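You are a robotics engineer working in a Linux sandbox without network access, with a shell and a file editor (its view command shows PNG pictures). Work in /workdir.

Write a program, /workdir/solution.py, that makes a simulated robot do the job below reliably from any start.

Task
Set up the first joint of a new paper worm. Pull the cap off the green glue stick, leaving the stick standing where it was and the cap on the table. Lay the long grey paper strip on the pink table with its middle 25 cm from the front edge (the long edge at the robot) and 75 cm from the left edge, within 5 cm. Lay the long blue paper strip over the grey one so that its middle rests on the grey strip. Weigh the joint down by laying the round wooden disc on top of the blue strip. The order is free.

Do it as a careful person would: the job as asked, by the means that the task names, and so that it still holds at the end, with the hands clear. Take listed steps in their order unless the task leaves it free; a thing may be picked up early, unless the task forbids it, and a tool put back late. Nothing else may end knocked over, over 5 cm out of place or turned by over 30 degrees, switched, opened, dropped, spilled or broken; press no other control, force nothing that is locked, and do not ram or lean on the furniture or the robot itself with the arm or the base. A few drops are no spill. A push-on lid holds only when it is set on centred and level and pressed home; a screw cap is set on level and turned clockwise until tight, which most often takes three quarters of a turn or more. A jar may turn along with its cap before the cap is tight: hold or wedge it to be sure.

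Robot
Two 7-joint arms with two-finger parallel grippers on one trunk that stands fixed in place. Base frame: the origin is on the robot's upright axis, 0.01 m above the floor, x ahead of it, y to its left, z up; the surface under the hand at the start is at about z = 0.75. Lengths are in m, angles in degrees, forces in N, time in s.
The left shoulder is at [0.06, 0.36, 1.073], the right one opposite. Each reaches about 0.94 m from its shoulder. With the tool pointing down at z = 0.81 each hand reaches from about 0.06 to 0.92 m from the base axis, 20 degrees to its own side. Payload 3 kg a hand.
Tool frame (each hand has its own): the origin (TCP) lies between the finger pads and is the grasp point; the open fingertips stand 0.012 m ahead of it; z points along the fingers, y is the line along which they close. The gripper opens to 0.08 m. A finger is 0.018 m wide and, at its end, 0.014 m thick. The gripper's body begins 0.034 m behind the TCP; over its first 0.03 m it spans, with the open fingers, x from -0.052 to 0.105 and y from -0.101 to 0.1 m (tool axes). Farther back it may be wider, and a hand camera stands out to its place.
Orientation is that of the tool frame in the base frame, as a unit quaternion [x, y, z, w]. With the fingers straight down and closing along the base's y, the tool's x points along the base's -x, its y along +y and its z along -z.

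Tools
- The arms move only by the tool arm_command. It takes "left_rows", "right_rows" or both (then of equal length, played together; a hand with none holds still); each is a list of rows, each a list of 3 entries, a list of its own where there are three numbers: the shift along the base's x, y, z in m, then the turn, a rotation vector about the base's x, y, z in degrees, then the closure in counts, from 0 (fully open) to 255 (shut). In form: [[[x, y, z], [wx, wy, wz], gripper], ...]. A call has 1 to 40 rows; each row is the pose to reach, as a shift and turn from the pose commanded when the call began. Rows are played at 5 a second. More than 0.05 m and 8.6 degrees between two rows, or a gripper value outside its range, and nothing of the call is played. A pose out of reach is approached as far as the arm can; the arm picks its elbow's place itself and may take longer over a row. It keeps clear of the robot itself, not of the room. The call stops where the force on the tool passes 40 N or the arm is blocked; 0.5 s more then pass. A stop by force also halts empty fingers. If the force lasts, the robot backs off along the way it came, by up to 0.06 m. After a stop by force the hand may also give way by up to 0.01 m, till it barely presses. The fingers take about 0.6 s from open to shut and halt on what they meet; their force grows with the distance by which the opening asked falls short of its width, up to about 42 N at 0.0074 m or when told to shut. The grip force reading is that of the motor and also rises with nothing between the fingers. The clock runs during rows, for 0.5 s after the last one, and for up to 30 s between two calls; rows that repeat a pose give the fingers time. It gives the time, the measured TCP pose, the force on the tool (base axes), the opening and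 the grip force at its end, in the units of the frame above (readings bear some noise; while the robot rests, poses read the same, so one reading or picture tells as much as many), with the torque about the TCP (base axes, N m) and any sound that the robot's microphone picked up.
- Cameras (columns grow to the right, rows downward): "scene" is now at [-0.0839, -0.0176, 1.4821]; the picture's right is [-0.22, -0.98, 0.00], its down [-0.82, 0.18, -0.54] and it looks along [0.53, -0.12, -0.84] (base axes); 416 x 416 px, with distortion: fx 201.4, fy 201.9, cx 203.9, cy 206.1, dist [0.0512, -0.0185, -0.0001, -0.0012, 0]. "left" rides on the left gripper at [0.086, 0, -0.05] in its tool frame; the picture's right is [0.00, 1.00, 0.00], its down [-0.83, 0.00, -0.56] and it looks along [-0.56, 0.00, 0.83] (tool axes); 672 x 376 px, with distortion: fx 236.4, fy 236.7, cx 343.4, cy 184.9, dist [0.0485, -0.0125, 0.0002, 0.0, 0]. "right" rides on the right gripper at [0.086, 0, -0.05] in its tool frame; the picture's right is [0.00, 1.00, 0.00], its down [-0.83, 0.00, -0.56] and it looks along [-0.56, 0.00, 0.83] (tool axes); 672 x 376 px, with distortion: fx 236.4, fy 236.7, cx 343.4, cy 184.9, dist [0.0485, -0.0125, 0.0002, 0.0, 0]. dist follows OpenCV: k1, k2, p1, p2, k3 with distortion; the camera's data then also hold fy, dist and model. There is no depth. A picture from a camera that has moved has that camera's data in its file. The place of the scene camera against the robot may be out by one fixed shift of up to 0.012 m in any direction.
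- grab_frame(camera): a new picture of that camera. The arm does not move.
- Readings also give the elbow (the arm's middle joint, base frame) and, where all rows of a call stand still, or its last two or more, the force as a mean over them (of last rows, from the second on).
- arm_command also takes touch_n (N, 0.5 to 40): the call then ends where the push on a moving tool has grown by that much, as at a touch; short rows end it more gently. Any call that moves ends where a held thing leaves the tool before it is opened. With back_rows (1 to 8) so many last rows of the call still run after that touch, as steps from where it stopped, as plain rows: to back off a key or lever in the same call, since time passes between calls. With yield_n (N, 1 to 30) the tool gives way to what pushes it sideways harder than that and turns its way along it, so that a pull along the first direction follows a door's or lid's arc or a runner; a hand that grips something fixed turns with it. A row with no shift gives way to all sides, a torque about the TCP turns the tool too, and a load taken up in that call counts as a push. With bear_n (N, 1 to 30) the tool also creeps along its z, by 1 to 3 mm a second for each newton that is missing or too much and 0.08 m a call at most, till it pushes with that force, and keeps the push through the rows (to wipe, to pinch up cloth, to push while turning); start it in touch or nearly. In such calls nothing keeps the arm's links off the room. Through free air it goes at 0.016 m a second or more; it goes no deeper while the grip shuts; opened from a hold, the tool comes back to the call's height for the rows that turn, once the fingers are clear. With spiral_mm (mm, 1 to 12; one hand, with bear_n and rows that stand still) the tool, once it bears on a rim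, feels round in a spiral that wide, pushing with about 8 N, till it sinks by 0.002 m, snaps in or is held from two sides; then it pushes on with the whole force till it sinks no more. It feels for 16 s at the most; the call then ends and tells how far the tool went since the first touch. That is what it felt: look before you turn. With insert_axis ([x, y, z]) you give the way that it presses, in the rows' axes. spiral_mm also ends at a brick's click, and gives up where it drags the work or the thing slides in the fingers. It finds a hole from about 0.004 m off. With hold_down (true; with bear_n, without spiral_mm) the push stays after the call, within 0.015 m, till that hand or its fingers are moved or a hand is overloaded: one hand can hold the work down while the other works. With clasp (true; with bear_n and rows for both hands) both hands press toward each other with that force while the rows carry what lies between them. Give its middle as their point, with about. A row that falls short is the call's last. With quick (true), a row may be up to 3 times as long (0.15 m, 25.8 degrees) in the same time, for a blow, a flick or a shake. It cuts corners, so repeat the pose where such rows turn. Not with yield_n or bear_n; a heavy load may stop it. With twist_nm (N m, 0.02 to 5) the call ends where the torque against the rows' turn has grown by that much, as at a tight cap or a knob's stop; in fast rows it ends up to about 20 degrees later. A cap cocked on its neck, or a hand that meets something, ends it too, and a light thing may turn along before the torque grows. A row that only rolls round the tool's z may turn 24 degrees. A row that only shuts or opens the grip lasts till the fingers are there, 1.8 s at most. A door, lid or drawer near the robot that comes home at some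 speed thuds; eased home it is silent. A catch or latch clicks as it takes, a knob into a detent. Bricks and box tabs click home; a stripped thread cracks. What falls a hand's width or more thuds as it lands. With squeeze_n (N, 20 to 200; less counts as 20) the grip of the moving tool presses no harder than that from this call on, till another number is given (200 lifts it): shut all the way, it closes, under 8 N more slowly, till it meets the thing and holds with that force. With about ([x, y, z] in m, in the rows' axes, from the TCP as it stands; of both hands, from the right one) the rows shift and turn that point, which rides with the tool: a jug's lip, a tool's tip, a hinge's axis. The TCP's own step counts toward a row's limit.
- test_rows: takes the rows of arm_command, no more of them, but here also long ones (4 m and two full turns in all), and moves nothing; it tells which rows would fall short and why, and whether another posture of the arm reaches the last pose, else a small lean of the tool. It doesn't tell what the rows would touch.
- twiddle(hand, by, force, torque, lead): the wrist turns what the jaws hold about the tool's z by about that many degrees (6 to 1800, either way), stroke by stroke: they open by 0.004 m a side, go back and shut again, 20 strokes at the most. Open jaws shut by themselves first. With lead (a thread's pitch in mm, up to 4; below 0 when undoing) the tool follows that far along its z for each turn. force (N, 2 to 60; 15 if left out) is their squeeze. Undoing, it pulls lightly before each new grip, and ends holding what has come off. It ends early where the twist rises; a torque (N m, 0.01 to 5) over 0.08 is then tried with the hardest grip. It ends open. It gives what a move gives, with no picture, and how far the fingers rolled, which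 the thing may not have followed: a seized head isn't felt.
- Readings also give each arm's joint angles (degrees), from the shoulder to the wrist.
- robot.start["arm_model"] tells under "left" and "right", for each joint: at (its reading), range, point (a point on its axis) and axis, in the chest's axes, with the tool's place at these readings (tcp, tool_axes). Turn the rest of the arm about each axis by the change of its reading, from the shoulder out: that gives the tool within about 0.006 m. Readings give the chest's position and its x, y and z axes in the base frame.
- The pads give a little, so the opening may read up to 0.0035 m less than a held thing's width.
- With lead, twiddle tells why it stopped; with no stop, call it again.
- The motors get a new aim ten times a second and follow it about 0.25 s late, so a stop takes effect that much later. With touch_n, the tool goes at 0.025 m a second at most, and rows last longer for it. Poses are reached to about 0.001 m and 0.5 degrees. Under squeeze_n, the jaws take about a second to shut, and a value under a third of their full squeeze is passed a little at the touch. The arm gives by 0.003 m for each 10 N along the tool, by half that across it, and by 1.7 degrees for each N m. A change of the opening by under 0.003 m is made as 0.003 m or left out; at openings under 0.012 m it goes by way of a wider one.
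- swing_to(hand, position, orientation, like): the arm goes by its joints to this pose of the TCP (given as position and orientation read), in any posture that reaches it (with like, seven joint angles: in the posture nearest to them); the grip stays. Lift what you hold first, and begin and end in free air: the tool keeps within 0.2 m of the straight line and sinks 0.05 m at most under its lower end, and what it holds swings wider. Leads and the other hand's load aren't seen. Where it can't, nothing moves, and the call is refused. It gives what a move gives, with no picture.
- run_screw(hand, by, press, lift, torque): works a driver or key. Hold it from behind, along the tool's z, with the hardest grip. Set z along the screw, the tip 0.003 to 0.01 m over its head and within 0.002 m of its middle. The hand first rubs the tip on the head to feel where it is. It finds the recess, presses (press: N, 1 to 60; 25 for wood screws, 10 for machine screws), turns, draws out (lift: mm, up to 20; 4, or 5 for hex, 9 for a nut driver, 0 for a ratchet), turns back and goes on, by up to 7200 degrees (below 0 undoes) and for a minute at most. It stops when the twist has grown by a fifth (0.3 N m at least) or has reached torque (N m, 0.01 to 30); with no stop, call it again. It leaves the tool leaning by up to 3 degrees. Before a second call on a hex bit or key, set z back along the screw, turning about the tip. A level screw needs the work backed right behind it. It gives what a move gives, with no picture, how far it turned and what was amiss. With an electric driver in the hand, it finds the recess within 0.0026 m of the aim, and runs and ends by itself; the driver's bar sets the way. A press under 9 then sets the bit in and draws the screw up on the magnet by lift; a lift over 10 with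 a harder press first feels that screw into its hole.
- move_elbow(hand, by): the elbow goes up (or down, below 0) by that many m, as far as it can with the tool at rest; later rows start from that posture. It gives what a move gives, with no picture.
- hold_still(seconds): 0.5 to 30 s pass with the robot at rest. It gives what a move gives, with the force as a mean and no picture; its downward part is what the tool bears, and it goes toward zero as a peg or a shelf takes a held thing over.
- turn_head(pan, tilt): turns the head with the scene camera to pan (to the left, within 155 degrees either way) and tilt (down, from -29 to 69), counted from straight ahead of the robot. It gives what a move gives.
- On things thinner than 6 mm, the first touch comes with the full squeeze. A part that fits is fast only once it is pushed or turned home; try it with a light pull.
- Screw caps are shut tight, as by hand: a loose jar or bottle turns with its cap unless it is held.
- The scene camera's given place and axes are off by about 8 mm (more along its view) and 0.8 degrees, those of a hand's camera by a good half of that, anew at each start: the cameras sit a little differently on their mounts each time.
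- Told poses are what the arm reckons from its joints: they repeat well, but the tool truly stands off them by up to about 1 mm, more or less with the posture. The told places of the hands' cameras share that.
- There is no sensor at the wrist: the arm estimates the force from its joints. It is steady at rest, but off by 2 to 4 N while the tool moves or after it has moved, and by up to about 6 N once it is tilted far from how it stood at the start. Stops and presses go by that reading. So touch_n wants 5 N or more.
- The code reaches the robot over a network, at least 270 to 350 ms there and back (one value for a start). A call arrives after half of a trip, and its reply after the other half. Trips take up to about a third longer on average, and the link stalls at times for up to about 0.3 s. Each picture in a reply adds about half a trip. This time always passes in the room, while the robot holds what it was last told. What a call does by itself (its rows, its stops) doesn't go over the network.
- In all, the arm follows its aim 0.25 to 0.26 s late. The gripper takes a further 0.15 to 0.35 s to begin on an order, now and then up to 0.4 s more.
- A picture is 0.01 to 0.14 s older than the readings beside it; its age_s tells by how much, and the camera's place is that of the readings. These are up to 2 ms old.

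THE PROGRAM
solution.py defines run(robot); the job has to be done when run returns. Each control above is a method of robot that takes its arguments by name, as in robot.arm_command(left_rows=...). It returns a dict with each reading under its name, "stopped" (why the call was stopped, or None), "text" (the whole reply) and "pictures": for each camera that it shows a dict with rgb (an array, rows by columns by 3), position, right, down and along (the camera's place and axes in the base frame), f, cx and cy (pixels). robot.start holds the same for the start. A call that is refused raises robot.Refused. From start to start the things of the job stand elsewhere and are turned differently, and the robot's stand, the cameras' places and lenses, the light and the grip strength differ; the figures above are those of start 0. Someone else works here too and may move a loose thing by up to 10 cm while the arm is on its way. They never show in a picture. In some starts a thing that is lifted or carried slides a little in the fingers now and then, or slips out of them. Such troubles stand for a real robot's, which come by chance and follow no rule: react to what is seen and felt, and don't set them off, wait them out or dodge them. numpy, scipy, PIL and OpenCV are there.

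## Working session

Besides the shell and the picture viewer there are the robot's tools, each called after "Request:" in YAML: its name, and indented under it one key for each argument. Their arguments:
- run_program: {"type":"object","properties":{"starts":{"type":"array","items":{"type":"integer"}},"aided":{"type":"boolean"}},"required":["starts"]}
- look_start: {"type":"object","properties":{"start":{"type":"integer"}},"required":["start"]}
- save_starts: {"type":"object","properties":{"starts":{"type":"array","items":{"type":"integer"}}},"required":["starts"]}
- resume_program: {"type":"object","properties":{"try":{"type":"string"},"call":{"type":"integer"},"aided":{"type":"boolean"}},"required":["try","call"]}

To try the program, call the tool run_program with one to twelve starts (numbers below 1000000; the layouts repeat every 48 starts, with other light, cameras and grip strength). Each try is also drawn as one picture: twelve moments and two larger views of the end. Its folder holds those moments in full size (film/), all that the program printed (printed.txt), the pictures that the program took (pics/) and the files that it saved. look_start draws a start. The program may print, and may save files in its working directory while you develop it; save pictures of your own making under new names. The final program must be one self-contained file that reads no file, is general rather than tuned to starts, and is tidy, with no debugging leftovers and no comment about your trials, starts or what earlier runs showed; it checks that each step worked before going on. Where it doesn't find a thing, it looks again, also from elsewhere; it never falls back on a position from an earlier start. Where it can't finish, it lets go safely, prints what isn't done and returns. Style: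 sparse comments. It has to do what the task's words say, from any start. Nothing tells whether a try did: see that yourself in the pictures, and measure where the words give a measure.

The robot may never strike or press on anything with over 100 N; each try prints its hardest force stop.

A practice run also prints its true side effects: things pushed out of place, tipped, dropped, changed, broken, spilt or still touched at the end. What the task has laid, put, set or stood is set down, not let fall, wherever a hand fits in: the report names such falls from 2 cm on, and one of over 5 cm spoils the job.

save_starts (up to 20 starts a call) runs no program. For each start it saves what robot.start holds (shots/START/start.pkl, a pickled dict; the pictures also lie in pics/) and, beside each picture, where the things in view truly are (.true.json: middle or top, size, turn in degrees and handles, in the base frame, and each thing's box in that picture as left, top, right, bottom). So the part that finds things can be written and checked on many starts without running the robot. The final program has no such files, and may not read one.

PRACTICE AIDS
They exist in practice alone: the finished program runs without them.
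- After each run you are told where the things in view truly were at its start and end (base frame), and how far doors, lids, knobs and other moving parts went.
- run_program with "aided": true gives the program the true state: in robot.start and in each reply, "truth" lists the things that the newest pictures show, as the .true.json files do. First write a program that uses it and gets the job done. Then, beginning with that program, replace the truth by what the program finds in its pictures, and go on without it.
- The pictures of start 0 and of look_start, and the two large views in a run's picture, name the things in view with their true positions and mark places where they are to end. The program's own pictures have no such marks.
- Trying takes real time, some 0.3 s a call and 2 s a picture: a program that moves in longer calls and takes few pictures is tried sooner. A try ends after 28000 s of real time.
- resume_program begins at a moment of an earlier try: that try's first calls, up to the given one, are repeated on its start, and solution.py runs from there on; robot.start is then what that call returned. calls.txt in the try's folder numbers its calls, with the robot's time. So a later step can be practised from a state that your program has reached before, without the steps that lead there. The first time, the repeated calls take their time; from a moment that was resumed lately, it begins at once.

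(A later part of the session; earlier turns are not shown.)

```bash
cd /workdir && cat dev/build.sh && wc dev/p1_view.py dev/p2_job.py && cat dev/p1_view.py
```

```text
cd /workdir; if [ "$1" = final ]; then cat dev/p1_view.py dev/p2_job.py > solution.py; else cat dev/p1_view.py dev/p2_job.py dev/p9_dev.py $1 > solution.py; fi; python3 -m py_compile solution.py
  434  2580 20424 dev/p1_view.py
  873  4361 40768 dev/p2_job.py
 1307  6941 61192 total
"""First joint of a paper worm: cross two paper strips, weigh them down, uncap the glue stick.

The strips are slid under the fingertips so that they stay uncreased; the blue one is raised
into a low arch that passes over the grey one's end and is let down on its middle.
"""
from collections import namedtuple
from functools import cached_property
from itertools import product

import cv2
import numpy as np
from scipy import ndimage
from scipy.optimize import least_squares
from scipy.spatial.transform import Rotation

UP = np.array([0.0, 0.0, 1.0])

FROM_FRONT, FROM_LEFT = 0.25, 0.75
ROUGH_TABLE_Z, TABLE_WIDTH, WORK_DEPTH = 0.75, 1.5, 0.8
TABLE_COLOUR = np.array([1.0, 0.62, 0.62])
STRIP_LENGTH = 0.297
STRIP_WIDTH = {"grey": 0.030, "blue": 0.025}
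JOINT_HEIGHT = 0.002  # two strips lying loosely; pressed together they creep
DISC_RADIUS, DISC_HEIGHT = 0.030, 0.006
CAP_RADIUS, CAP_HEIGHT = 0.0118, 0.023
STICK_RADIUS, CAPPED_HEIGHT = 0.011, 0.085
RADIUS = {"disc": DISC_RADIUS, "cap": CAP_RADIUS}
JOINT = ("grey", "blue", "disc")

OPEN, SHUT, TIP = 0.08, 255, 0.012
PAD = np.array([0.001, 0.045, 0.002])  # where an open finger's pad appears, in the tool frame
EASY_REACH = (0.33, 0.73)  # level distance from the shoulder, fingers down
MOST_STRAIN = 0.06
VIEW_HEIGHT, TRAVEL_HEIGHT, CARRY_HEIGHT = 0.25, 0.14, 0.014
SKIM = 0.0014  # fingertips that touch paper drag it along
PRESS_DEPTH, ARCH_DEPTH = 0.005, 0.009  # the arm's give turns these into about 9 and 16 N
MOST_GIVE = 0.015
FARTHEST_PAD = 0.125  # from a strip's middle; beyond it the fingertip would overhang the end
ARCH_OPENING = 0.072  # any tighter would crease the paper
RUN_UP = 0.185  # from the grey strip's middle to where the blue one is arched
CAP_GRIP_HEIGHT, CAP_DOWN_PITCH = 0.077, 122
STICK_SHIFTS = (0, 0.045, 0.09)  # a stick beyond the left arm's reach is slid toward it, and back afterwards

PARKING = {"left": 0.42, "right": 0.66}  # from the table's middle
SURVEY = (("left", (0.42, 0.30, 1.10, 270, 92)),
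          ("right", (0.58, -0.34, 1.07, 180, 88)),
          ("right", (0.38, -0.18, 1.10, 180, 78)),
          ("right", (0.58, -0.42, 1.05, 110, 40)),
          ("left", (0.50, 0.06, 1.10, 145, 88)),
          ("left", (0.52, 0.17, 1.10, 180, 88)))

# outlines seen from above, as circles (toward the hand's camera, aside, radius)
POINT_SHAPE = np.zeros((1, 3))
FINGER_SHAPE = np.array([(0, -0.047, 0.011), (0, 0.047, 0.011)])
HAND_SHAPE = np.array([(0, y, 0.03) for y in np.linspace(-0.08, 0.08, 7)]
                      + [(-0.035, 0, 0.022), (0.055, 0, 0.015), (0.088, 0, 0.02)])
LEANING_SHAPE = HAND_SHAPE + [0.02, 0, 0.005]
CAP_SHAPE = np.array([(0, 0, 0.04), (0.06, 0, 0.02), (0.11, 0, 0.025)])
PULL_SHAPE = np.array([(-0.06, y, 0.03) for y in (-0.08, -0.04, 0.04, 0.08)] + [(-0.12, 0, 0.04), (0.12, 0, 0.02)])


class Trouble(Exception):
    """A step did not work out."""


class Slipped(Trouble):
    """A held thing left the fingers."""


Slide = namedtuple("Slide", "arm route shape opening", defaults=[OPEN])


# ---------------------------------------------------------------- geometry

def heading(angle):
    a = np.radians(angle)
    return np.stack([np.cos(a), np.sin(a)], -1)


def bearing(v):
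    return float(np.degrees(np.arctan2(v[1], v[0])))


def nearest_turn(angle, to, period=180):
    return to + (angle - to + period / 2) % period - period / 2


def length(v):
    return np.linalg.norm(v, axis=-1)


def tool_axes(yaw, pitch=90):
    """Fingers down with the camera toward yaw; a lower pitch swings the fingers toward yaw."""
    out, p = np.append(heading(yaw), 0), np.radians(pitch)
    x, z = out * np.sin(p) + UP * np.cos(p), out * np.cos(p) - UP * np.sin(p)
    return np.column_stack([x, np.cross(z, x), z])


def tool_angles(axes, near_yaw):
    return nearest_turn(bearing(axes[:, 1]) + 90, near_yaw, 360), bearing((axes[2, 0], -axes[2, 2]))


class Grid:
    """Square cells over a part of the table."""

    def __init__(self, low, high, step):
        self.low, self.step = np.array(low, float), step
        axes = [np.arange(a, b, step) for a, b in zip(low, high)]
        self.xy = np.stack(np.meshgrid(*axes, indexing="ij"), -1)

    def read(self, field, xy):
        cells = np.moveaxis((xy - self.low) / self.step, -1, 0)
        return ndimage.map_coordinates(field, cells, order=1, cval=0)

    def distance(self, free):
        return ndimage.distance_transform_edt(free) * self.step


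def lifted(xy, z):
    xy = np.asarray(xy, float)
    return np.concatenate([xy, np.full(xy.shape[:-1] + (1,), z)], -1)


def midline(strip, reach, aside=0.0):
    return strip[:2] + aside * heading(strip[2] + 90) + np.outer(np.linspace(-reach, reach, 61), heading(strip[2]))


def in_strip(strip, xy):
    """Coordinates along and across a strip (x, y, angle), from its middle."""
    return (xy - strip[:2]) @ heading(strip[2]), (xy - strip[:2]) @ heading(strip[2] + 90)


def crossing(first, second):
    normals = heading(np.array([first[2], second[2]]) + 90)
    return np.linalg.solve(normals, [normals[0] @ first[:2], normals[1] @ second[:2]])


# ---------------------------------------------------------------- pictures

def disk(radius):
    return cv2.getStructuringElement(cv2.MORPH_ELLIPSE, (2 * radius + 1,) * 2)


def morph(mask, operation, radius):
    return cv2.morphologyEx(mask.astype(np.uint8), operation, disk(radius)) > 0


def blobs(mask, least):
    """The connected parts of a mask with at least so many pixels, largest first."""
    _, labels, stats, _ = cv2.connectedComponentsWithStats(mask.astype(np.uint8), connectivity=4)
    areas = stats[1:, cv2.CC_STAT_AREA]
    return [labels == i + 1 for i in np.argsort(-areas) if areas[i] >= least]


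class View:
    """A picture with its camera model; colours are judged against the table's own."""

    def __init__(self, picture, shift=(0, 0, 0)):
        self.rgb = cv2.GaussianBlur(np.asarray(picture["rgb"], np.float32), (0, 0), 0.8)
        self.axes = np.array([picture[k] for k in ("right", "down", "along")], float)
        self.origin = np.array(picture["position"], float) + np.asarray(shift) @ self.axes
        self.focal = np.array([picture["f"], picture.get("fy", picture["f"])], float)
        self.centre = np.array([picture["cx"], picture["cy"]], float)
        self.dist = np.array(picture.get("dist", np.zeros(5)), float)
        self.clear = np.ones(self.rgb.shape[:2], bool)

    def hide_fingers(self, position, axes, opening):
        hidden = np.zeros(self.clear.shape, np.uint8)
        outline = ((-0.002, 0.013), (0.016, 0.013), (0.031, -0.03), (0.031, -0.045), (0, -0.045))
        for side in (-1, 1):
            corners = np.array([(x, side * (opening / 2 + y), z) for x in (-0.011, 0.011) for y, z in outline])
            pixels = self.project(position + corners @ axes.T).astype(np.int32)
            cv2.fillConvexPoly(hidden, cv2.convexHull(pixels), 1)
        self.clear = hidden == 0

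    def project(self, points):
        p = (points - self.origin) @ self.axes.T
        x, y = np.moveaxis(p[..., :2] / np.maximum(p[..., 2:], 1e-3), -1, 0)
        k1, k2, p1, p2, k3 = self.dist
        r = np.minimum(x * x + y * y, 4)
        bent = np.stack([x * k + 2 * p1 * x * y + p2 * (r + 2 * x * x),
                         y * k + 2 * p2 * x * y + p1 * (r + 2 * y * y)], -1)
        return np.clip(bent * self.focal + self.centre, -5000, 5000)

    def rays(self, pixels):
        bent = (np.asarray(pixels, float).reshape(-1, 1, 2) - self.centre) / self.focal
        return lifted(cv2.undistortPoints(bent, np.eye(3), self.dist)[:, 0], 1) @ self.axes

    def on_plane(self, pixels, z):
        rays = self.rays(pixels)
        return self.origin[:2] + rays[:, :2] * (z - self.origin[2]) / np.minimum(rays[:, 2:], -1e-3)

    def sample(self, image, points):
        return cv2.remap(image.astype(np.float32), self.project(points).astype(np.float32),
                         None, cv2.INTER_LINEAR)

    @cached_property
    def hsv(self):
        """Hue, saturation and value, balanced so that the table has hue 0 and value 1."""
        hue, saturation, value = cv2.split(cv2.cvtColor(self.rgb / 255, cv2.COLOR_RGB2HSV))
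        likely = self.clear & ((hue < 30) | (hue > 305)) & (saturation > 0.2) & (value > 0.2)
        pink = np.median(self.rgb[likely], axis=0) if likely.sum() > 100 else 200 * TABLE_COLOUR
        balanced = (self.rgb * TABLE_COLOUR / pink).astype(np.float32)
        hue, saturation, value = cv2.split(cv2.cvtColor(balanced, cv2.COLOR_RGB2HSV))
        return nearest_turn(hue, 100, 360), saturation, value

    @cached_property
    def table(self):
        """Bare table: the wide, smooth area that is pink, or bleached by the lamp."""
        hue, saturation, value = self.hsv
        smooth = np.log(cv2.GaussianBlur(self.rgb, (0, 0), 1.0) + 30)
        slope = np.hypot(cv2.Sobel(smooth, -1, 1, 0), cv2.Sobel(smooth, -1, 0, 1)).max(2) / 8
        pink = (hue > -45) & (hue < 17) & (saturation > 0.22) & (saturation < 0.62) & (value > 0.3)
        bleached = (value > 0.98) & (saturation < 0.28)
        allowed = (pink | bleached) & self.clear
        parts = blobs(morph(allowed & (slope < 0.028), cv2.MORPH_OPEN, 2), 1000)
        parts = [part for part in parts if pink[part].mean() > 0.3]
        mask = np.zeros(pink.shape, bool)
        for part in parts:
            if part.sum() > 0.4 * parts[0].sum():
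                mask |= part
        return ndimage.binary_dilation(mask, iterations=3, mask=allowed)

    def coloured(self, name):
        hue, saturation, value = self.hsv
        if name == "blue":
            mask = (hue > 190) & (hue < 245) & (saturation > 0.45)
        elif name == "green":
            mask = (hue > 75) & (hue < 195) & (saturation > 0.1) & (saturation < 0.8)
        elif name == "wood":
            mask = (hue > 17) & (hue < 62) & (saturation > 0.15) & (saturation < 0.66) & (value > 0.5)
        else:
            around = cv2.blur(cv2.morphologyEx(value, cv2.MORPH_CLOSE, np.ones((61, 61))), (9, 9))
            mask = (saturation < np.where((hue < -25) | (hue > 245), 0.4, 0.25)) & (value < 0.82 * around)
        return morph(mask & self.clear, cv2.MORPH_OPEN, 1)

    def outlines(self, mask, z, least=30):
        """The outlines of a mask's parts, dropped onto the plane at height z."""
        contours, _ = cv2.findContours(mask.astype(np.uint8), cv2.RETR_LIST, cv2.CHAIN_APPROX_NONE)
        return [self.on_plane(c[:, 0], z) for c in contours if cv2.contourArea(c) >= least]

    def share(self, mask, points):
        """The share of the points that appear within the mask."""
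        return self.sample(mask, np.reshape(points, (1, -1, 3))).mean()

    def overlooks(self, xy, z):
        """Whether a place is seen closely and steeply enough to tell what lies there."""
        return length(xy - self.origin[:2]) < min(1.8 * (self.origin[2] - z), 0.62)


def pad_ray(view, pad):
    """The line of sight to the dark pad that appears near its expected place; or None."""
    light = view.rgb.max(2)
    window = np.zeros(light.shape, np.uint8)
    cv2.circle(window, tuple(int(c) for c in view.project(pad)), 75, 1, -1)
    dark, bright = np.percentile(light[window > 0], [4, 45])
    parts = blobs(morph((light < (dark + bright) / 2) & (window > 0), cv2.MORPH_OPEN, 6), 700)
    if not parts or parts[0].sum() > 6000:
        return None
    hull = cv2.moments(cv2.convexHull(np.argwhere(parts[0])[:, ::-1].astype(np.int32)))
    ray = view.rays([hull["m10"] / hull["m00"], hull["m01"] / hull["m00"]])[0]
    return ray / length(ray)


def camera_shift(picture, position, axes):
    """How far a hand camera sits off its told place, from where the open pads appear; or None."""
    pads = position + PAD * [[1, -1, 1], [1, 1, 1]] @ axes.T
    shift = np.zeros(3)
    for _ in range(3):
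        view = View(picture, shift)
        rays = [pad_ray(view, pad) for pad in pads]
        if any(ray is None for ray in rays):
            return None
        across = [np.eye(3) - np.outer(ray, ray) for ray in rays]
        origin = np.linalg.solve(sum(across), sum(a @ pad for a, pad in zip(across, pads)))
        shift = shift + view.axes @ (origin - view.origin)
    miss = max(length(a @ (pad - origin)) for a, pad in zip(across, pads))
    return shift if miss < 0.0015 and length(shift) < 0.04 else None


# ---------------------------------------------------------------- finding things

def find_strip(view, name, z, on_table):
    """(x, y, angle) of a strip whose two ends are in view; its middle may be covered."""
    width = STRIP_WIDTH[name]
    pieces = []
    for outline in view.outlines(view.coloured(name), z + 0.001):
        outline = outline.astype(np.float32)
        short, long = sorted(cv2.minAreaRect(outline)[1])
        if abs(short - width) < 0.014 and long > 0.04 and cv2.contourArea(outline) > 0.6 * short * long:
            pieces.append(outline)
    for i, first in enumerate(pieces):
        for second in pieces[i:]:
            points = np.vstack([first, second])
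            centre, (a, b), angle = cv2.minAreaRect(points)
            if abs(max(a, b) - STRIP_LENGTH) > 0.025 or min(a, b) > width + 0.016:
                continue
            strip = np.array([*centre, angle if a > b else angle + 90])
            whole = view.share(view.clear, lifted(midline(strip, max(a, b) / 2 + 0.004)[[0, -1]], z)) > 0.95
            flanks = min(view.share(view.table, lifted(midline(strip, 0.14, aside), z)) for aside in (-0.03, 0.03))
            if whole and flanks > 0.35 and view.overlooks(strip[:2], z) and on_table(strip[:2]):
                return strip
    return None


def recentre(view, name, strip, z):
    """The strip shifted sideways to where parts of it are seen in full width; or None."""
    asides = np.arange(-0.03, 0.0305, 0.001)
    seen = view.sample(view.coloured(name), lifted([midline(strip, 0.11, aside) for aside in asides], z + 0.001))
    whole = seen[:, np.abs(seen.sum(0) * 0.001 - STRIP_WIDTH[name]) < 0.004]
    if whole.shape[1] < 4:
        return None
    return strip + np.append(np.median(asides @ whole / whole.sum(0)) * heading(strip[2] + 90), 0)


def find_disc(view, z, on_table):
    best, most = None, 0.55
    for outline in view.outlines(view.coloured("wood"), z + DISC_HEIGHT / 2):
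        if cv2.contourArea(outline.astype(np.float32)) < 0.0015 or not on_table(outline).any():
            continue
        seeds = outline[::len(outline) // 24 + 1, None] + DISC_RADIUS * heading(np.arange(0, 360, 10))
        seeds = seeds.reshape(-1, 2)
        votes = (np.abs(length(outline[::len(outline) // 200 + 1] - seeds[:, None]) - DISC_RADIUS) < 0.003).sum(1)
        *centre, radius = least_squares(lambda c: length(outline - c[:2]) - c[2],
                                        [*seeds[votes.argmax()], DISC_RADIUS], loss="cauchy", f_scale=0.002).x
        centre = np.array(centre)
        rim = centre + radius * heading(np.arange(0, 360, 10))
        filled = view.share(view.coloured("wood"), lifted((rim + centre) / 2, z + DISC_HEIGHT))
        traced = np.mean(length(rim[:, None] - outline).min(1) < 0.0035)
        whole = view.share(view.clear, lifted(centre + 1.15 * (rim - centre), z + DISC_HEIGHT)) > 0.92
        fits = abs(radius - DISC_RADIUS) < 0.0045 and filled > 0.6 and whole
        if fits and traced > most and view.overlooks(centre, z) and on_table(centre):
            best, most = centre, traced
    return best


def find_loose_cap(view, z, stick, on_table):
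    """The stubby green thing nearest to the stick, whichever way up it lies."""
    green = view.coloured("green").astype(np.uint8)
    girth = stick + (STICK_RADIUS + 0.008) * heading(np.arange(0, 360, 30))
    outline = view.project(np.vstack([lifted(girth, z), lifted(girth, z + CAPPED_HEIGHT)]))
    cv2.fillConvexPoly(green, cv2.convexHull(outline.astype(np.int32)), 0)
    found = []
    for part in blobs(green, 40):
        hull = cv2.convexHull(np.argwhere(part)[:, ::-1].astype(np.int32))[:, 0]
        rays = view.rays(hull)
        rays /= length(rays)[:, None]
        centre = view.on_plane((hull.min(0) + hull.max(0)) / 2, z + CAP_RADIUS)[0]
        toward = lifted(centre, z + CAP_RADIUS) - view.origin
        across = np.linalg.svd(toward[None])[2][1:]
        short, long = sorted(cv2.minAreaRect((length(toward) * rays @ across.T).astype(np.float32))[1])
        if short > 0.013 and 0.017 < long < 0.038 and view.overlooks(centre, z) and on_table(centre):
            found.append(centre)
    found = [centre for centre in found if length(centre - stick) < 0.7]
    return min(found, key=lambda centre: length(centre - stick), default=None)


def find_stick(views, grid, z, on_table):
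    """Where the views agree on something green, slim and upright."""
    score = np.zeros(grid.xy.shape[:2])
    for view in views:
        green = view.coloured("green")
        toward = view.origin[:2] - grid.xy
        skin = grid.xy + STICK_RADIUS * toward / (length(toward)[..., None] + 1e-6)
        foot, top = (np.mean([view.sample(green, lifted(skin, z + h)) for h in heights], axis=0)
                     for heights in ((0.005, 0.016, 0.024), (0.056, 0.068, 0.08)))
        score += (0.4 * foot + 0.6 * top) * (1 - view.sample(view.table, lifted(grid.xy, z + 0.04)))
    score = cv2.blur(score, (3, 3)) * on_table(grid.xy)
    return grid.xy[np.unravel_index(score.argmax(), score.shape)] if score.max() > 1.2 else None


def fit_cap(view, guess, top):
    """Centre of the upright cap near the guess, from the free side of its upper rim."""
    ring = heading(np.arange(0, 360, 15))
    green, centre = view.coloured("green"), np.array(guess)

    def rim(xy, z, radius=CAP_RADIUS):
        return view.project(lifted(xy + radius * ring, z))

    for margin in (0.015, 0.004):
        window = np.zeros(green.shape, np.uint8)
        cv2.fillConvexPoly(window, rim(centre, top, CAP_RADIUS + margin).astype(np.int32), 1)
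        parts = blobs(green & (window > 0), 80)
        if not parts:
            return None
        free = ring[ring @ (rim(centre, top) - rim(centre, top - 0.01)).mean(0) > -0.5]
        extent = (np.argwhere(parts[0])[:, ::-1] @ free.T).max(0) + 1.5
        fit = least_squares(lambda c: (rim(c, top) @ free.T).max(0) - extent, centre, loss="soft_l1", x_scale=0.001)
        centre = fit.x
    pixel = length(lifted(centre, top) - view.origin) / view.focal[0]
    filled = view.share(green, lifted(centre + CAP_RADIUS / 2 * ring, top))
    return centre if filled > 0.7 and np.abs(fit.fun).mean() * pixel < 0.0015 else None


def find_edges(views, z):
    """The table's front left corner and its directions to the back and to the right."""
    rims = []
    for view in views:
        inner = ndimage.binary_erosion(view.clear, iterations=4)
        top = ndimage.binary_fill_holes(view.table)
        pixels = np.argwhere(top & ~morph(top, cv2.MORPH_ERODE, 1) & inner)[:, ::-1]
        if len(pixels):
            rims.append(view.on_plane(pixels, z))
    if not rims:
        return None
    rim = np.unique(np.round(np.vstack(rims) / 0.004), axis=0) * 0.004

    def bare(points):
        return np.max([view.sample(view.table, lifted(points, z)[None]) for view in views], axis=0).mean()

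    def best_line(points, outward):
        offsets = points @ outward
        levels = np.arange(-1.5, 1.5, 0.003)
        counts = ndimage.uniform_filter1d(np.histogram(offsets, levels)[0] * 5.0, 5)
        for i in np.argsort(-counts)[:25]:
            on = points[np.abs(offsets - levels[i]) < 0.009]
            if len(on) > 30 and bare(on + 0.04 * outward) < 0.3 and bare(on - 0.03 * outward) > 0.6:
                return on
        return points[:0]

    angles = np.arange(-25, 25.1, 0.5)
    sharpness = [(np.histogram(rim @ heading(a), np.arange(0, 0.7, 0.008))[0] ** 2.0).sum() for a in angles]
    front = best_line(rim, -heading(angles[np.argmax(sharpness)]))
    if len(front) < 100:
        return None
    back = np.linalg.svd(front - front.mean(0), full_matrices=False)[2][1]
    back *= np.sign(back[0])
    right = np.array([back[1], -back[0]])
    depth = (rim - front.mean(0)) @ back
    side = best_line(rim[(depth > 0.015) & (depth < 0.6) & (rim @ right < np.percentile(front @ right, 10))], -right)
    if not len(side):
        return None
    return back * (front @ back).mean() + right * (side @ right).mean(), back, right
```

```bash
cd /workdir && sed -n 1,420p dev/p2_job.py
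```

```text
# ---------------------------------------------------------------- free room

def placed(shape, poses):
    """Centres of a shape's circles (ahead, aside, radius) at the poses (x, y, yaw)."""
    poses = np.asarray(poses, float)[..., None, :]
    return poses[..., :2] + shape[:, :1] * heading(poses[..., 2]) + shape[:, 1:2] * heading(poses[..., 2] + 90)


def strip_shape(aside=0.0):
    return np.array([(0, aside + y, 0.017) for y in np.linspace(-0.138, 0.138, 17)])


def along_route(route, count=16):
    route = np.asarray(route, float)
    share = np.linspace(0, 1, count)[:, None]
    legs = route[..., :-1, None, :] * (1 - share) + route[..., 1:, None, :] * share
    return legs.reshape(route.shape[:-2] + (-1, 3))


class Table:
    """The table top with its loose things, and the room between them."""

    def __init__(self, views, z, open_stick=None):
        edges = find_edges(views, z)
        if edges is None:
            raise Trouble("the table's edges are not in sight")
        self.z = z
        self.corner, self.back, self.right = edges
        self.goal = self.corner + FROM_FRONT * self.back + FROM_LEFT * self.right
        self.grid = Grid((0.05, -0.95), (1.25, 1.05), 0.004)
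        self.stick = find_stick(views, self.grid, z, self.holds) if open_stick is None else open_stick

        # the best view has the last word, so that neighbours share one camera's error
        names = JOINT + ("cap",) * (open_stick is not None)
        sightings = [(view, self.find_all(view, names)) for view in views]
        self.things, self.blue_under = {}, False
        for view, found in sorted(sightings, key=self.merit):
            self.note(view, found)

        # a place is free if any camera sees bare table through it
        xy = self.grid.xy
        low, *above, top = (np.max([view.sample(view.table, lifted(xy, z + h)) for view in views], axis=0) > 0.5
                            for h in (0, 0.012, 0.022, 0.032, 0.055))
        low |= self.things_gap(xy, self.things) < 0.012
        low = morph(low, cv2.MORPH_CLOSE, 1) & self.holds(xy, 0)
        high = np.any(above, axis=0) | low | ((xy - self.corner) @ self.back < 0.05)
        high = morph(high, cv2.MORPH_CLOSE, 3) & morph(high | top, cv2.MORPH_CLOSE, 1)
        stick = np.zeros_like(low) if self.stick is None else length(xy - self.stick) < CAP_RADIUS
        self.stick_stands = (stick & ~top).any()
        self.low, self.high = self.grid.distance(low & ~stick), self.grid.distance(high & ~stick)

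    def merit(self, sighting):
        view, found = sighting
        return len(found.keys() & JOINT), -length(lifted(self.goal, self.z) - view.origin)

    def holds(self, xy, margin=0.02):
        depth, side = (xy - self.corner) @ self.back, (xy - self.corner) @ self.right
        return (depth > -margin) & (depth < WORK_DEPTH) & (side > 0) & (side < TABLE_WIDTH)

    def find(self, view, name):
        if name == "disc":
            return find_disc(view, self.z, self.holds)
        if name == "cap":
            return find_loose_cap(view, self.z, self.stick, self.holds)
        return find_strip(view, name, self.z, self.holds)

    def find_all(self, view, names):
        found = {name: self.find(view, name) for name in names}
        return {name: at for name, at in found.items() if at is not None}

    def note(self, view, found):
        self.things.update(found)
        if "blue" in found:
            line = lifted(midline(found["blue"], 0.12), self.z + 0.001)
            self.blue_under = view.share(view.coloured("grey"), line) > 0.06

    def things_gap(self, xy, names):
        gap = np.ones(xy.shape[:-1])
        for name in self.things.keys() & names:
            at = self.things[name]
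            if name in RADIUS:
                gap = np.minimum(gap, length(xy - at) - RADIUS[name])
            else:
                outside = np.abs(np.stack(in_strip(at, xy), -1)) - [STRIP_LENGTH / 2, STRIP_WIDTH[name] / 2]
                gap = np.minimum(gap, length(np.maximum(outside, 0)))
        return gap

    def floor_gap(self, shape, poses, ignore=()):
        """Clearance of a shape on the table top."""
        xy = placed(shape, poses)
        gap = np.minimum(self.grid.read(self.low, xy), self.things_gap(xy, self.things.keys() - ignore))
        return (gap - shape[:, 2]).min(-1)

    def air_gap(self, shape, poses):
        """Clearance of a shape from the things that stand tall."""
        return (self.grid.read(self.high, placed(shape, poses)) - shape[:, 2]).min(-1)

    def room_to_pull(self, shift, yaw):
        """Whether the stick and the hands at it are clear of other things, there and when it is shifted."""
        way = along_route([(*self.stick, yaw), (*(self.stick + shift), yaw)], 5)
        hands, radii = placed(PULL_SHAPE, way), PULL_SHAPE[:, 2]
        air = (self.grid.read(self.high, hands) > radii + 0.005) | (length(hands - self.stick) < radii + 0.035)
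        floor = (self.floor_gap(POINT_SHAPE, way) > 0.02) | (length(way[:, :2] - self.stick) < 0.04)
        return air.all() and floor.all()

    def route(self, arm, start, end, shape=None, ignore=()):
        """A short way for a low hand, and what it slides, that keeps its distance; or None."""
        random = np.random.default_rng(0)

        def rate(routes):
            poses = along_route(routes)
            gap = np.minimum(self.air_gap(HAND_SHAPE, poses), MOST_STRAIN + 0.01 - arm.strain(poses))
            if shape is not None:
                gap = np.minimum(gap, self.floor_gap(shape, poses, ignore))
            steps = length(np.diff(poses, axis=1) * [1, 1, 0.002])
            least = min(0.004, gap[0, 0] - 0.003, gap[0, -1] - 0.003)
            cost = (steps * (1 + (np.maximum(0.035 - gap[:, 1:], 0) / 0.01) ** 2)).sum(1)
            return cost + 100 * (gap.min(1) < least)

        best = np.linspace(start, end, 4)
        for spread in (0.1, 0.06, 0.03, 0.015):
            routes = np.repeat(best[None], 300, axis=0)
            routes[1:, 1:3] += random.normal(size=(299, 2, 3)) * [spread, spread, 250 * spread]
            cost = rate(routes)
            best = routes[cost.argmin()]
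        return best if cost.min() < 100 else None

    def spots(self, near, yaw):
        """Poses all over the table, nearest first."""
        xy = self.grid.xy[::3, ::3].reshape(-1, 2)
        xy = xy[self.holds(xy)]
        return lifted(xy[np.argsort(length(xy - near))], yaw)


# ---------------------------------------------------------------- arms

class Arm:
    """One arm; its poses are (x, y, z, yaw, pitch) as in tool_axes."""

    def __init__(self, robot, name):
        self.robot, self.name = robot, name
        self.side = 1 if name == "left" else -1
        self.shoulder = np.array([0.06, 0.36 * self.side])
        self.reply = robot.start
        self.camera_shift = np.zeros(3)
        self.closure, self.holding = self.counts(self.opening), False
        self.aim = self.measured()
        self.pose = np.append(self.aim[0], tool_angles(self.aim[1], 180))

    @staticmethod
    def counts(opening):
        return int(np.clip(round(SHUT * (1 - opening / OPEN)), 0, SHUT))

    @property
    def opening(self):
        return self.reply[self.name + "_opening"]

    @property
    def height(self):
        return self.reply[self.name + "_position"][2]

    def measured(self):
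        return (np.array(self.reply[self.name + "_position"]),
                Rotation.from_quat(self.reply[self.name + "_orientation"]).as_matrix())

    def stretch(self, xy):
        return length(np.asarray(xy)[..., :2] - self.shoulder)

    def strain(self, xy):
        """How far places lie outside the ring that the arm reaches with ease."""
        stretch = self.stretch(xy)
        return np.abs(stretch - np.clip(stretch, *EASY_REACH))

    def outward(self, xy):
        return (xy[:2] - self.shoulder) / self.stretch(xy)

    def within_reach(self, xy):
        return self.shoulder + self.outward(xy) * min(self.stretch(xy), EASY_REACH[1] + MOST_STRAIN / 2)

    def easy_yaw(self, xy):
        return 180 + bearing(xy[:2] - self.shoulder) - 20 * self.side

    def rows(self, poses):
        position, axes = self.aim
        turns = [Rotation.from_matrix(tool_axes(*p[3:]) @ axes.T).as_rotvec(degrees=True) for p in poses]
        return {self.name + "_rows": [[(p[:3] - position).tolist(), turn.tolist(), self.closure]
                                      for p, turn in zip(poses, turns)]}

    def steps(self, poses, step, turn):
        path = [self.pose]
        for pose in np.array(poses, float):
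            change = pose - path[-1]
            count = int(np.ceil(max(length(change[:3]) / step, length(change[3:]) / turn, 0.5)))
            path += list(np.linspace(path[-1], pose, count + 1)[1:])
        return path[1:]

    def reaches(self, *poses):
        """Whether the arm can go through the poses with some reach to spare."""
        poses = [pose + [*(0.01 * self.outward(pose)), 0, 0, 0] for pose in poses]
        try:
            reply = self.robot.test_rows(**self.rows(self.steps(poses, 0.15, 30)))
        except self.robot.Refused:
            return False
        return "every row is in reach" in reply["text"]

    def play(self, *poses, step=0.04, turn=8.0, **options):
        """Go through the poses; returns why the arm stopped early, or None."""
        path = self.steps(poses, step, turn)
        for first in range(0, len(path), 40):
            part = path[first:first + 40]
            self.reply = self.robot.arm_command(**self.rows(part), **options)
            stopped = self.reply["stopped"] or ("out of reach" if "out of reach" in self.reply["text"] else None)
            self.holding &= self.opening > 0.015 and "left the tool" not in (stopped or "")
            self.keep_track(part, stopped)
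            if stopped:
                return stopped
        return None

    def keep_track(self, path, stopped):
        """Work out the commanded pose, from which the next rows count."""
        position, axes = self.measured()
        if stopped:
            line = np.array(self.steps(path, 0.0003, 0.5))
            errors = length(line[:, :3] - position) + [0.01 * np.abs(tool_axes(*p[3:]) - axes).max() for p in line]
            self.pose = line[errors.argmin()]
        else:
            self.pose = path[-1]
        self.aim = self.pose[:3], tool_axes(*self.pose[3:])
        slack = 0.0025 if position[2] > ROUGH_TABLE_Z + 0.06 else MOST_GIVE
        astray = length(position - self.aim[0]) > slack or np.abs(axes - self.aim[1]).max() > 10 * slack
        if astray or (stopped and "row's line" not in stopped):
            angles = tool_angles(axes, self.pose[3]) if astray else self.pose[3:]
            self.pose, self.aim = np.append(position, angles), (position, axes)

    def go(self, *poses, **options):
        stopped = self.play(*poses, **options)
        if self.closure == SHUT and not self.holding:
            raise Slipped(f"the {self.name} hand lost its hold")
        if stopped or length(self.measured()[0] - np.array(poses[-1][:3])) > MOST_GIVE:
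            raise Trouble(f"the {self.name} hand did not arrive ({stopped or 'out of reach'})")

    def at_height(self, z):
        return np.array([*self.pose[:2], z, *self.pose[3:]])

    def feel_down(self, lowest):
        """Sink until something is felt, no lower than given; tells whether it was."""
        return self.play(self.at_height(lowest), step=0.001, touch_n=6) is not None

    def grip(self, opening, force=200):
        self.closure = self.counts(opening)
        self.play(*[self.pose] * (5 if opening == 0 else 2), squeeze_n=force)
        self.holding = opening == 0 and self.opening > 0.015
        return self.opening

    def snapshot(self):
        reply = self.robot.grab_frame(camera=self.name)
        if self.name + "_position" in reply:
            self.reply = reply
        return reply["pictures"][self.name], self.measured(), self.opening

    def view(self, snapshot=None):
        picture, pose, opening = snapshot or self.snapshot()
        view = View(picture, self.camera_shift)
        view.hide_fingers(*pose, opening)
        return view


# ---------------------------------------------------------------- the job

class Job:
    def __init__(self, robot):
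        self.robot = robot
        self.arms = self.left, self.right = Arm(robot, "left"), Arm(robot, "right")
        self.z = ROUGH_TABLE_Z
        self.table = self.stick = None
        self.uncapped = False

    @property
    def things(self):
        return self.table.things

    # getting about

    def way_to(self, arm, pose):
        safe = self.z + TRAVEL_HEIGHT
        way = [arm.at_height(safe)] if arm.pose[2] < safe - 0.005 else []
        if pose[2] < safe - 0.005:
            way.append((*pose[:2], safe, *pose[3:]))
        return way + [pose]

    def park(self, arm, clear_of):
        """Take a hand out to its own side, away from where the other one is to work."""
        aside = max(arm.side * self.table.goal[1] + PARKING[arm.name], arm.side * clear_of[1] + 0.28)
        pose = (0.33, arm.side * aside, self.z + 0.28, 180, 90)
        if length(arm.pose[:3] - pose[:3]) > 0.03:
            arm.go(*self.way_to(arm, pose))

    def other(self, arm):
        return self.right if arm is self.left else self.left

    def hover(self, arm, pose):
        self.park(self.other(arm), pose)
        arm.closure = 0
        arm.go(*self.way_to(arm, (*pose[:2], self.z + TRAVEL_HEIGHT, pose[2], 90)))

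    def handier_arm(self, *places):
        xy = [place[:2] for place in places]
        return min(self.arms, key=lambda arm: arm.stretch(xy).max() + 10 * arm.strain(xy).max())

    def let_go(self):
        """Open the hands and lift them clear; what they hold is put down first."""
        for arm in self.arms:
            try:
                if arm.holding:
                    self.put_down(arm)
                if arm.pose[2] < self.z + TRAVEL_HEIGHT - 0.005:
                    self.rise(arm)
            except (Trouble, self.robot.Refused) as trouble:
                print("could not lift the hand:", trouble)
            arm.closure = 0

    # looking

    def tour(self, turn):
        """Pictures from all round; each turn takes them from other places."""
        change = np.array([(0, 0, 0, 0, 0), (-0.04, -0.06, 0.04, -14, 0), (0.04, 0.04, 0.02, 12, -4)][turn % 3])
        shots = []
        for side, pose in SURVEY:
            arm = self.left if side == "left" else self.right
            if length(self.other(arm).pose[:2] - pose[:2]) < 0.3 and self.table:
                self.park(self.other(arm), pose)
            arm.closure = 0
            arm.play(*self.way_to(arm, pose + change), pose + change)
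            shots.append((arm, arm.snapshot()))
        return shots

    def survey(self, shots=(), turns=1, rough=False):
        """Map the table and find the things, with more turns round it while one is missing."""
        shots, missing = list(shots), ["the table"]
        for turn in range(3):
            if turn or not shots:
                shots += self.tour(turn)
            if turn + 1 < turns:
                continue
            try:
                self.table = Table([arm.view(shot) for arm, shot in shots], self.z,
                                   self.stick if self.uncapped else None)
            except Trouble:
                continue
            missing = [name for name in JOINT + ("cap",) * self.uncapped if name not in self.things]
            missing += ["glue stick"] * (self.table.stick is None)
            if rough or not missing:
                return shots
        if self.table is None:
            raise Trouble("the table was not found")
        print("not found:", ", ".join(missing))
        return shots

    def calibrate(self):
        """Feel the table's height and find how each hand camera sits."""
        heights = []
        for arm in self.arms:
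            spots = self.table.spots(self.table.goal + [-0.08, 0.2 * arm.side], 180)
            roomy = (self.table.floor_gap(FINGER_SHAPE, spots) > 0.06) & (self.table.air_gap(HAND_SHAPE, spots) > 0.06)
            roomy &= ((spots[:, 1] - self.table.goal[1]) * arm.side > 0.15) & (arm.strain(spots) == 0)
            if not roomy.any():
                raise Trouble("no bare place to feel the table")
            for spot in spots[roomy][:300:100]:
                arm.go(*self.way_to(arm, (*spot[:2], ROUGH_TABLE_Z + 0.05, 180, 90)))
                picture, pose, _ = arm.snapshot()
                heights.append(self.feel_table(arm))
                # only the pads are dark in the pictures from both heights
                brightest = np.maximum(picture["rgb"], arm.snapshot()[0]["rgb"])
                arm.go(arm.at_height(arm.height + TRAVEL_HEIGHT))
                shift = camera_shift({**picture, "rgb": brightest}, *pose)
                if shift is not None:
                    arm.camera_shift = shift
                    break
        self.z = min(np.mean(heights), min(heights) + 0.001)

    @staticmethod
    def feel_table(arm):
        for _ in range(4):
            before = arm.height
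            if arm.feel_down(ROUGH_TABLE_Z - 0.04) and before - arm.height < 0.002:
                return arm.height - TIP
        raise Trouble("the table was not felt")

    def stand_back(self, arm, xy, swing):
        yaw = arm.pose[3] + swing * np.sign(arm.easy_yaw(xy) - arm.pose[3])
        pose = (*arm.within_reach(xy + 0.08 * heading(yaw)), self.z + VIEW_HEIGHT, yaw, 90)
        arm.play(pose, pose)

    def look(self, arm, *names):
        """Measure the named things afresh and note others that have moved; tells whether any has."""
        before, missing = dict(self.things), set(names)
        for swing in (None, 0, 50)[len(names) > 1:]:
            if swing is not None:
                self.stand_back(arm, np.mean([self.things[name][:2] for name in names], axis=0), swing)
            view = arm.view()
            found = self.table.find_all(view, before)
            self.table.note(view, {name: at for name, at in found.items()
                                   if name in names or length(at[:2] - before[name][:2]) > 0.02})
            missing -= found.keys()
            if not missing:
                return any(length(self.things[name][:2] - at[:2]) > 0.02 for name, at in before.items())
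        raise Trouble("lost sight of: " + ", ".join(missing))

    # the strips

    def hold_on_strip(self, name, goal, ignore):
        """The straight slide of a strip to a goal; a far one is held by its end, with narrower fingers."""
        strip = self.things[name]
        goal = np.append(goal[:2], nearest_turn(goal[2], strip[2]))
        options = []
        for arm in self.arms:
            for offset in np.linspace(-0.119, 0.119, 15):
                opening = min(OPEN, 2 * (FARTHEST_PAD - abs(offset)))
```

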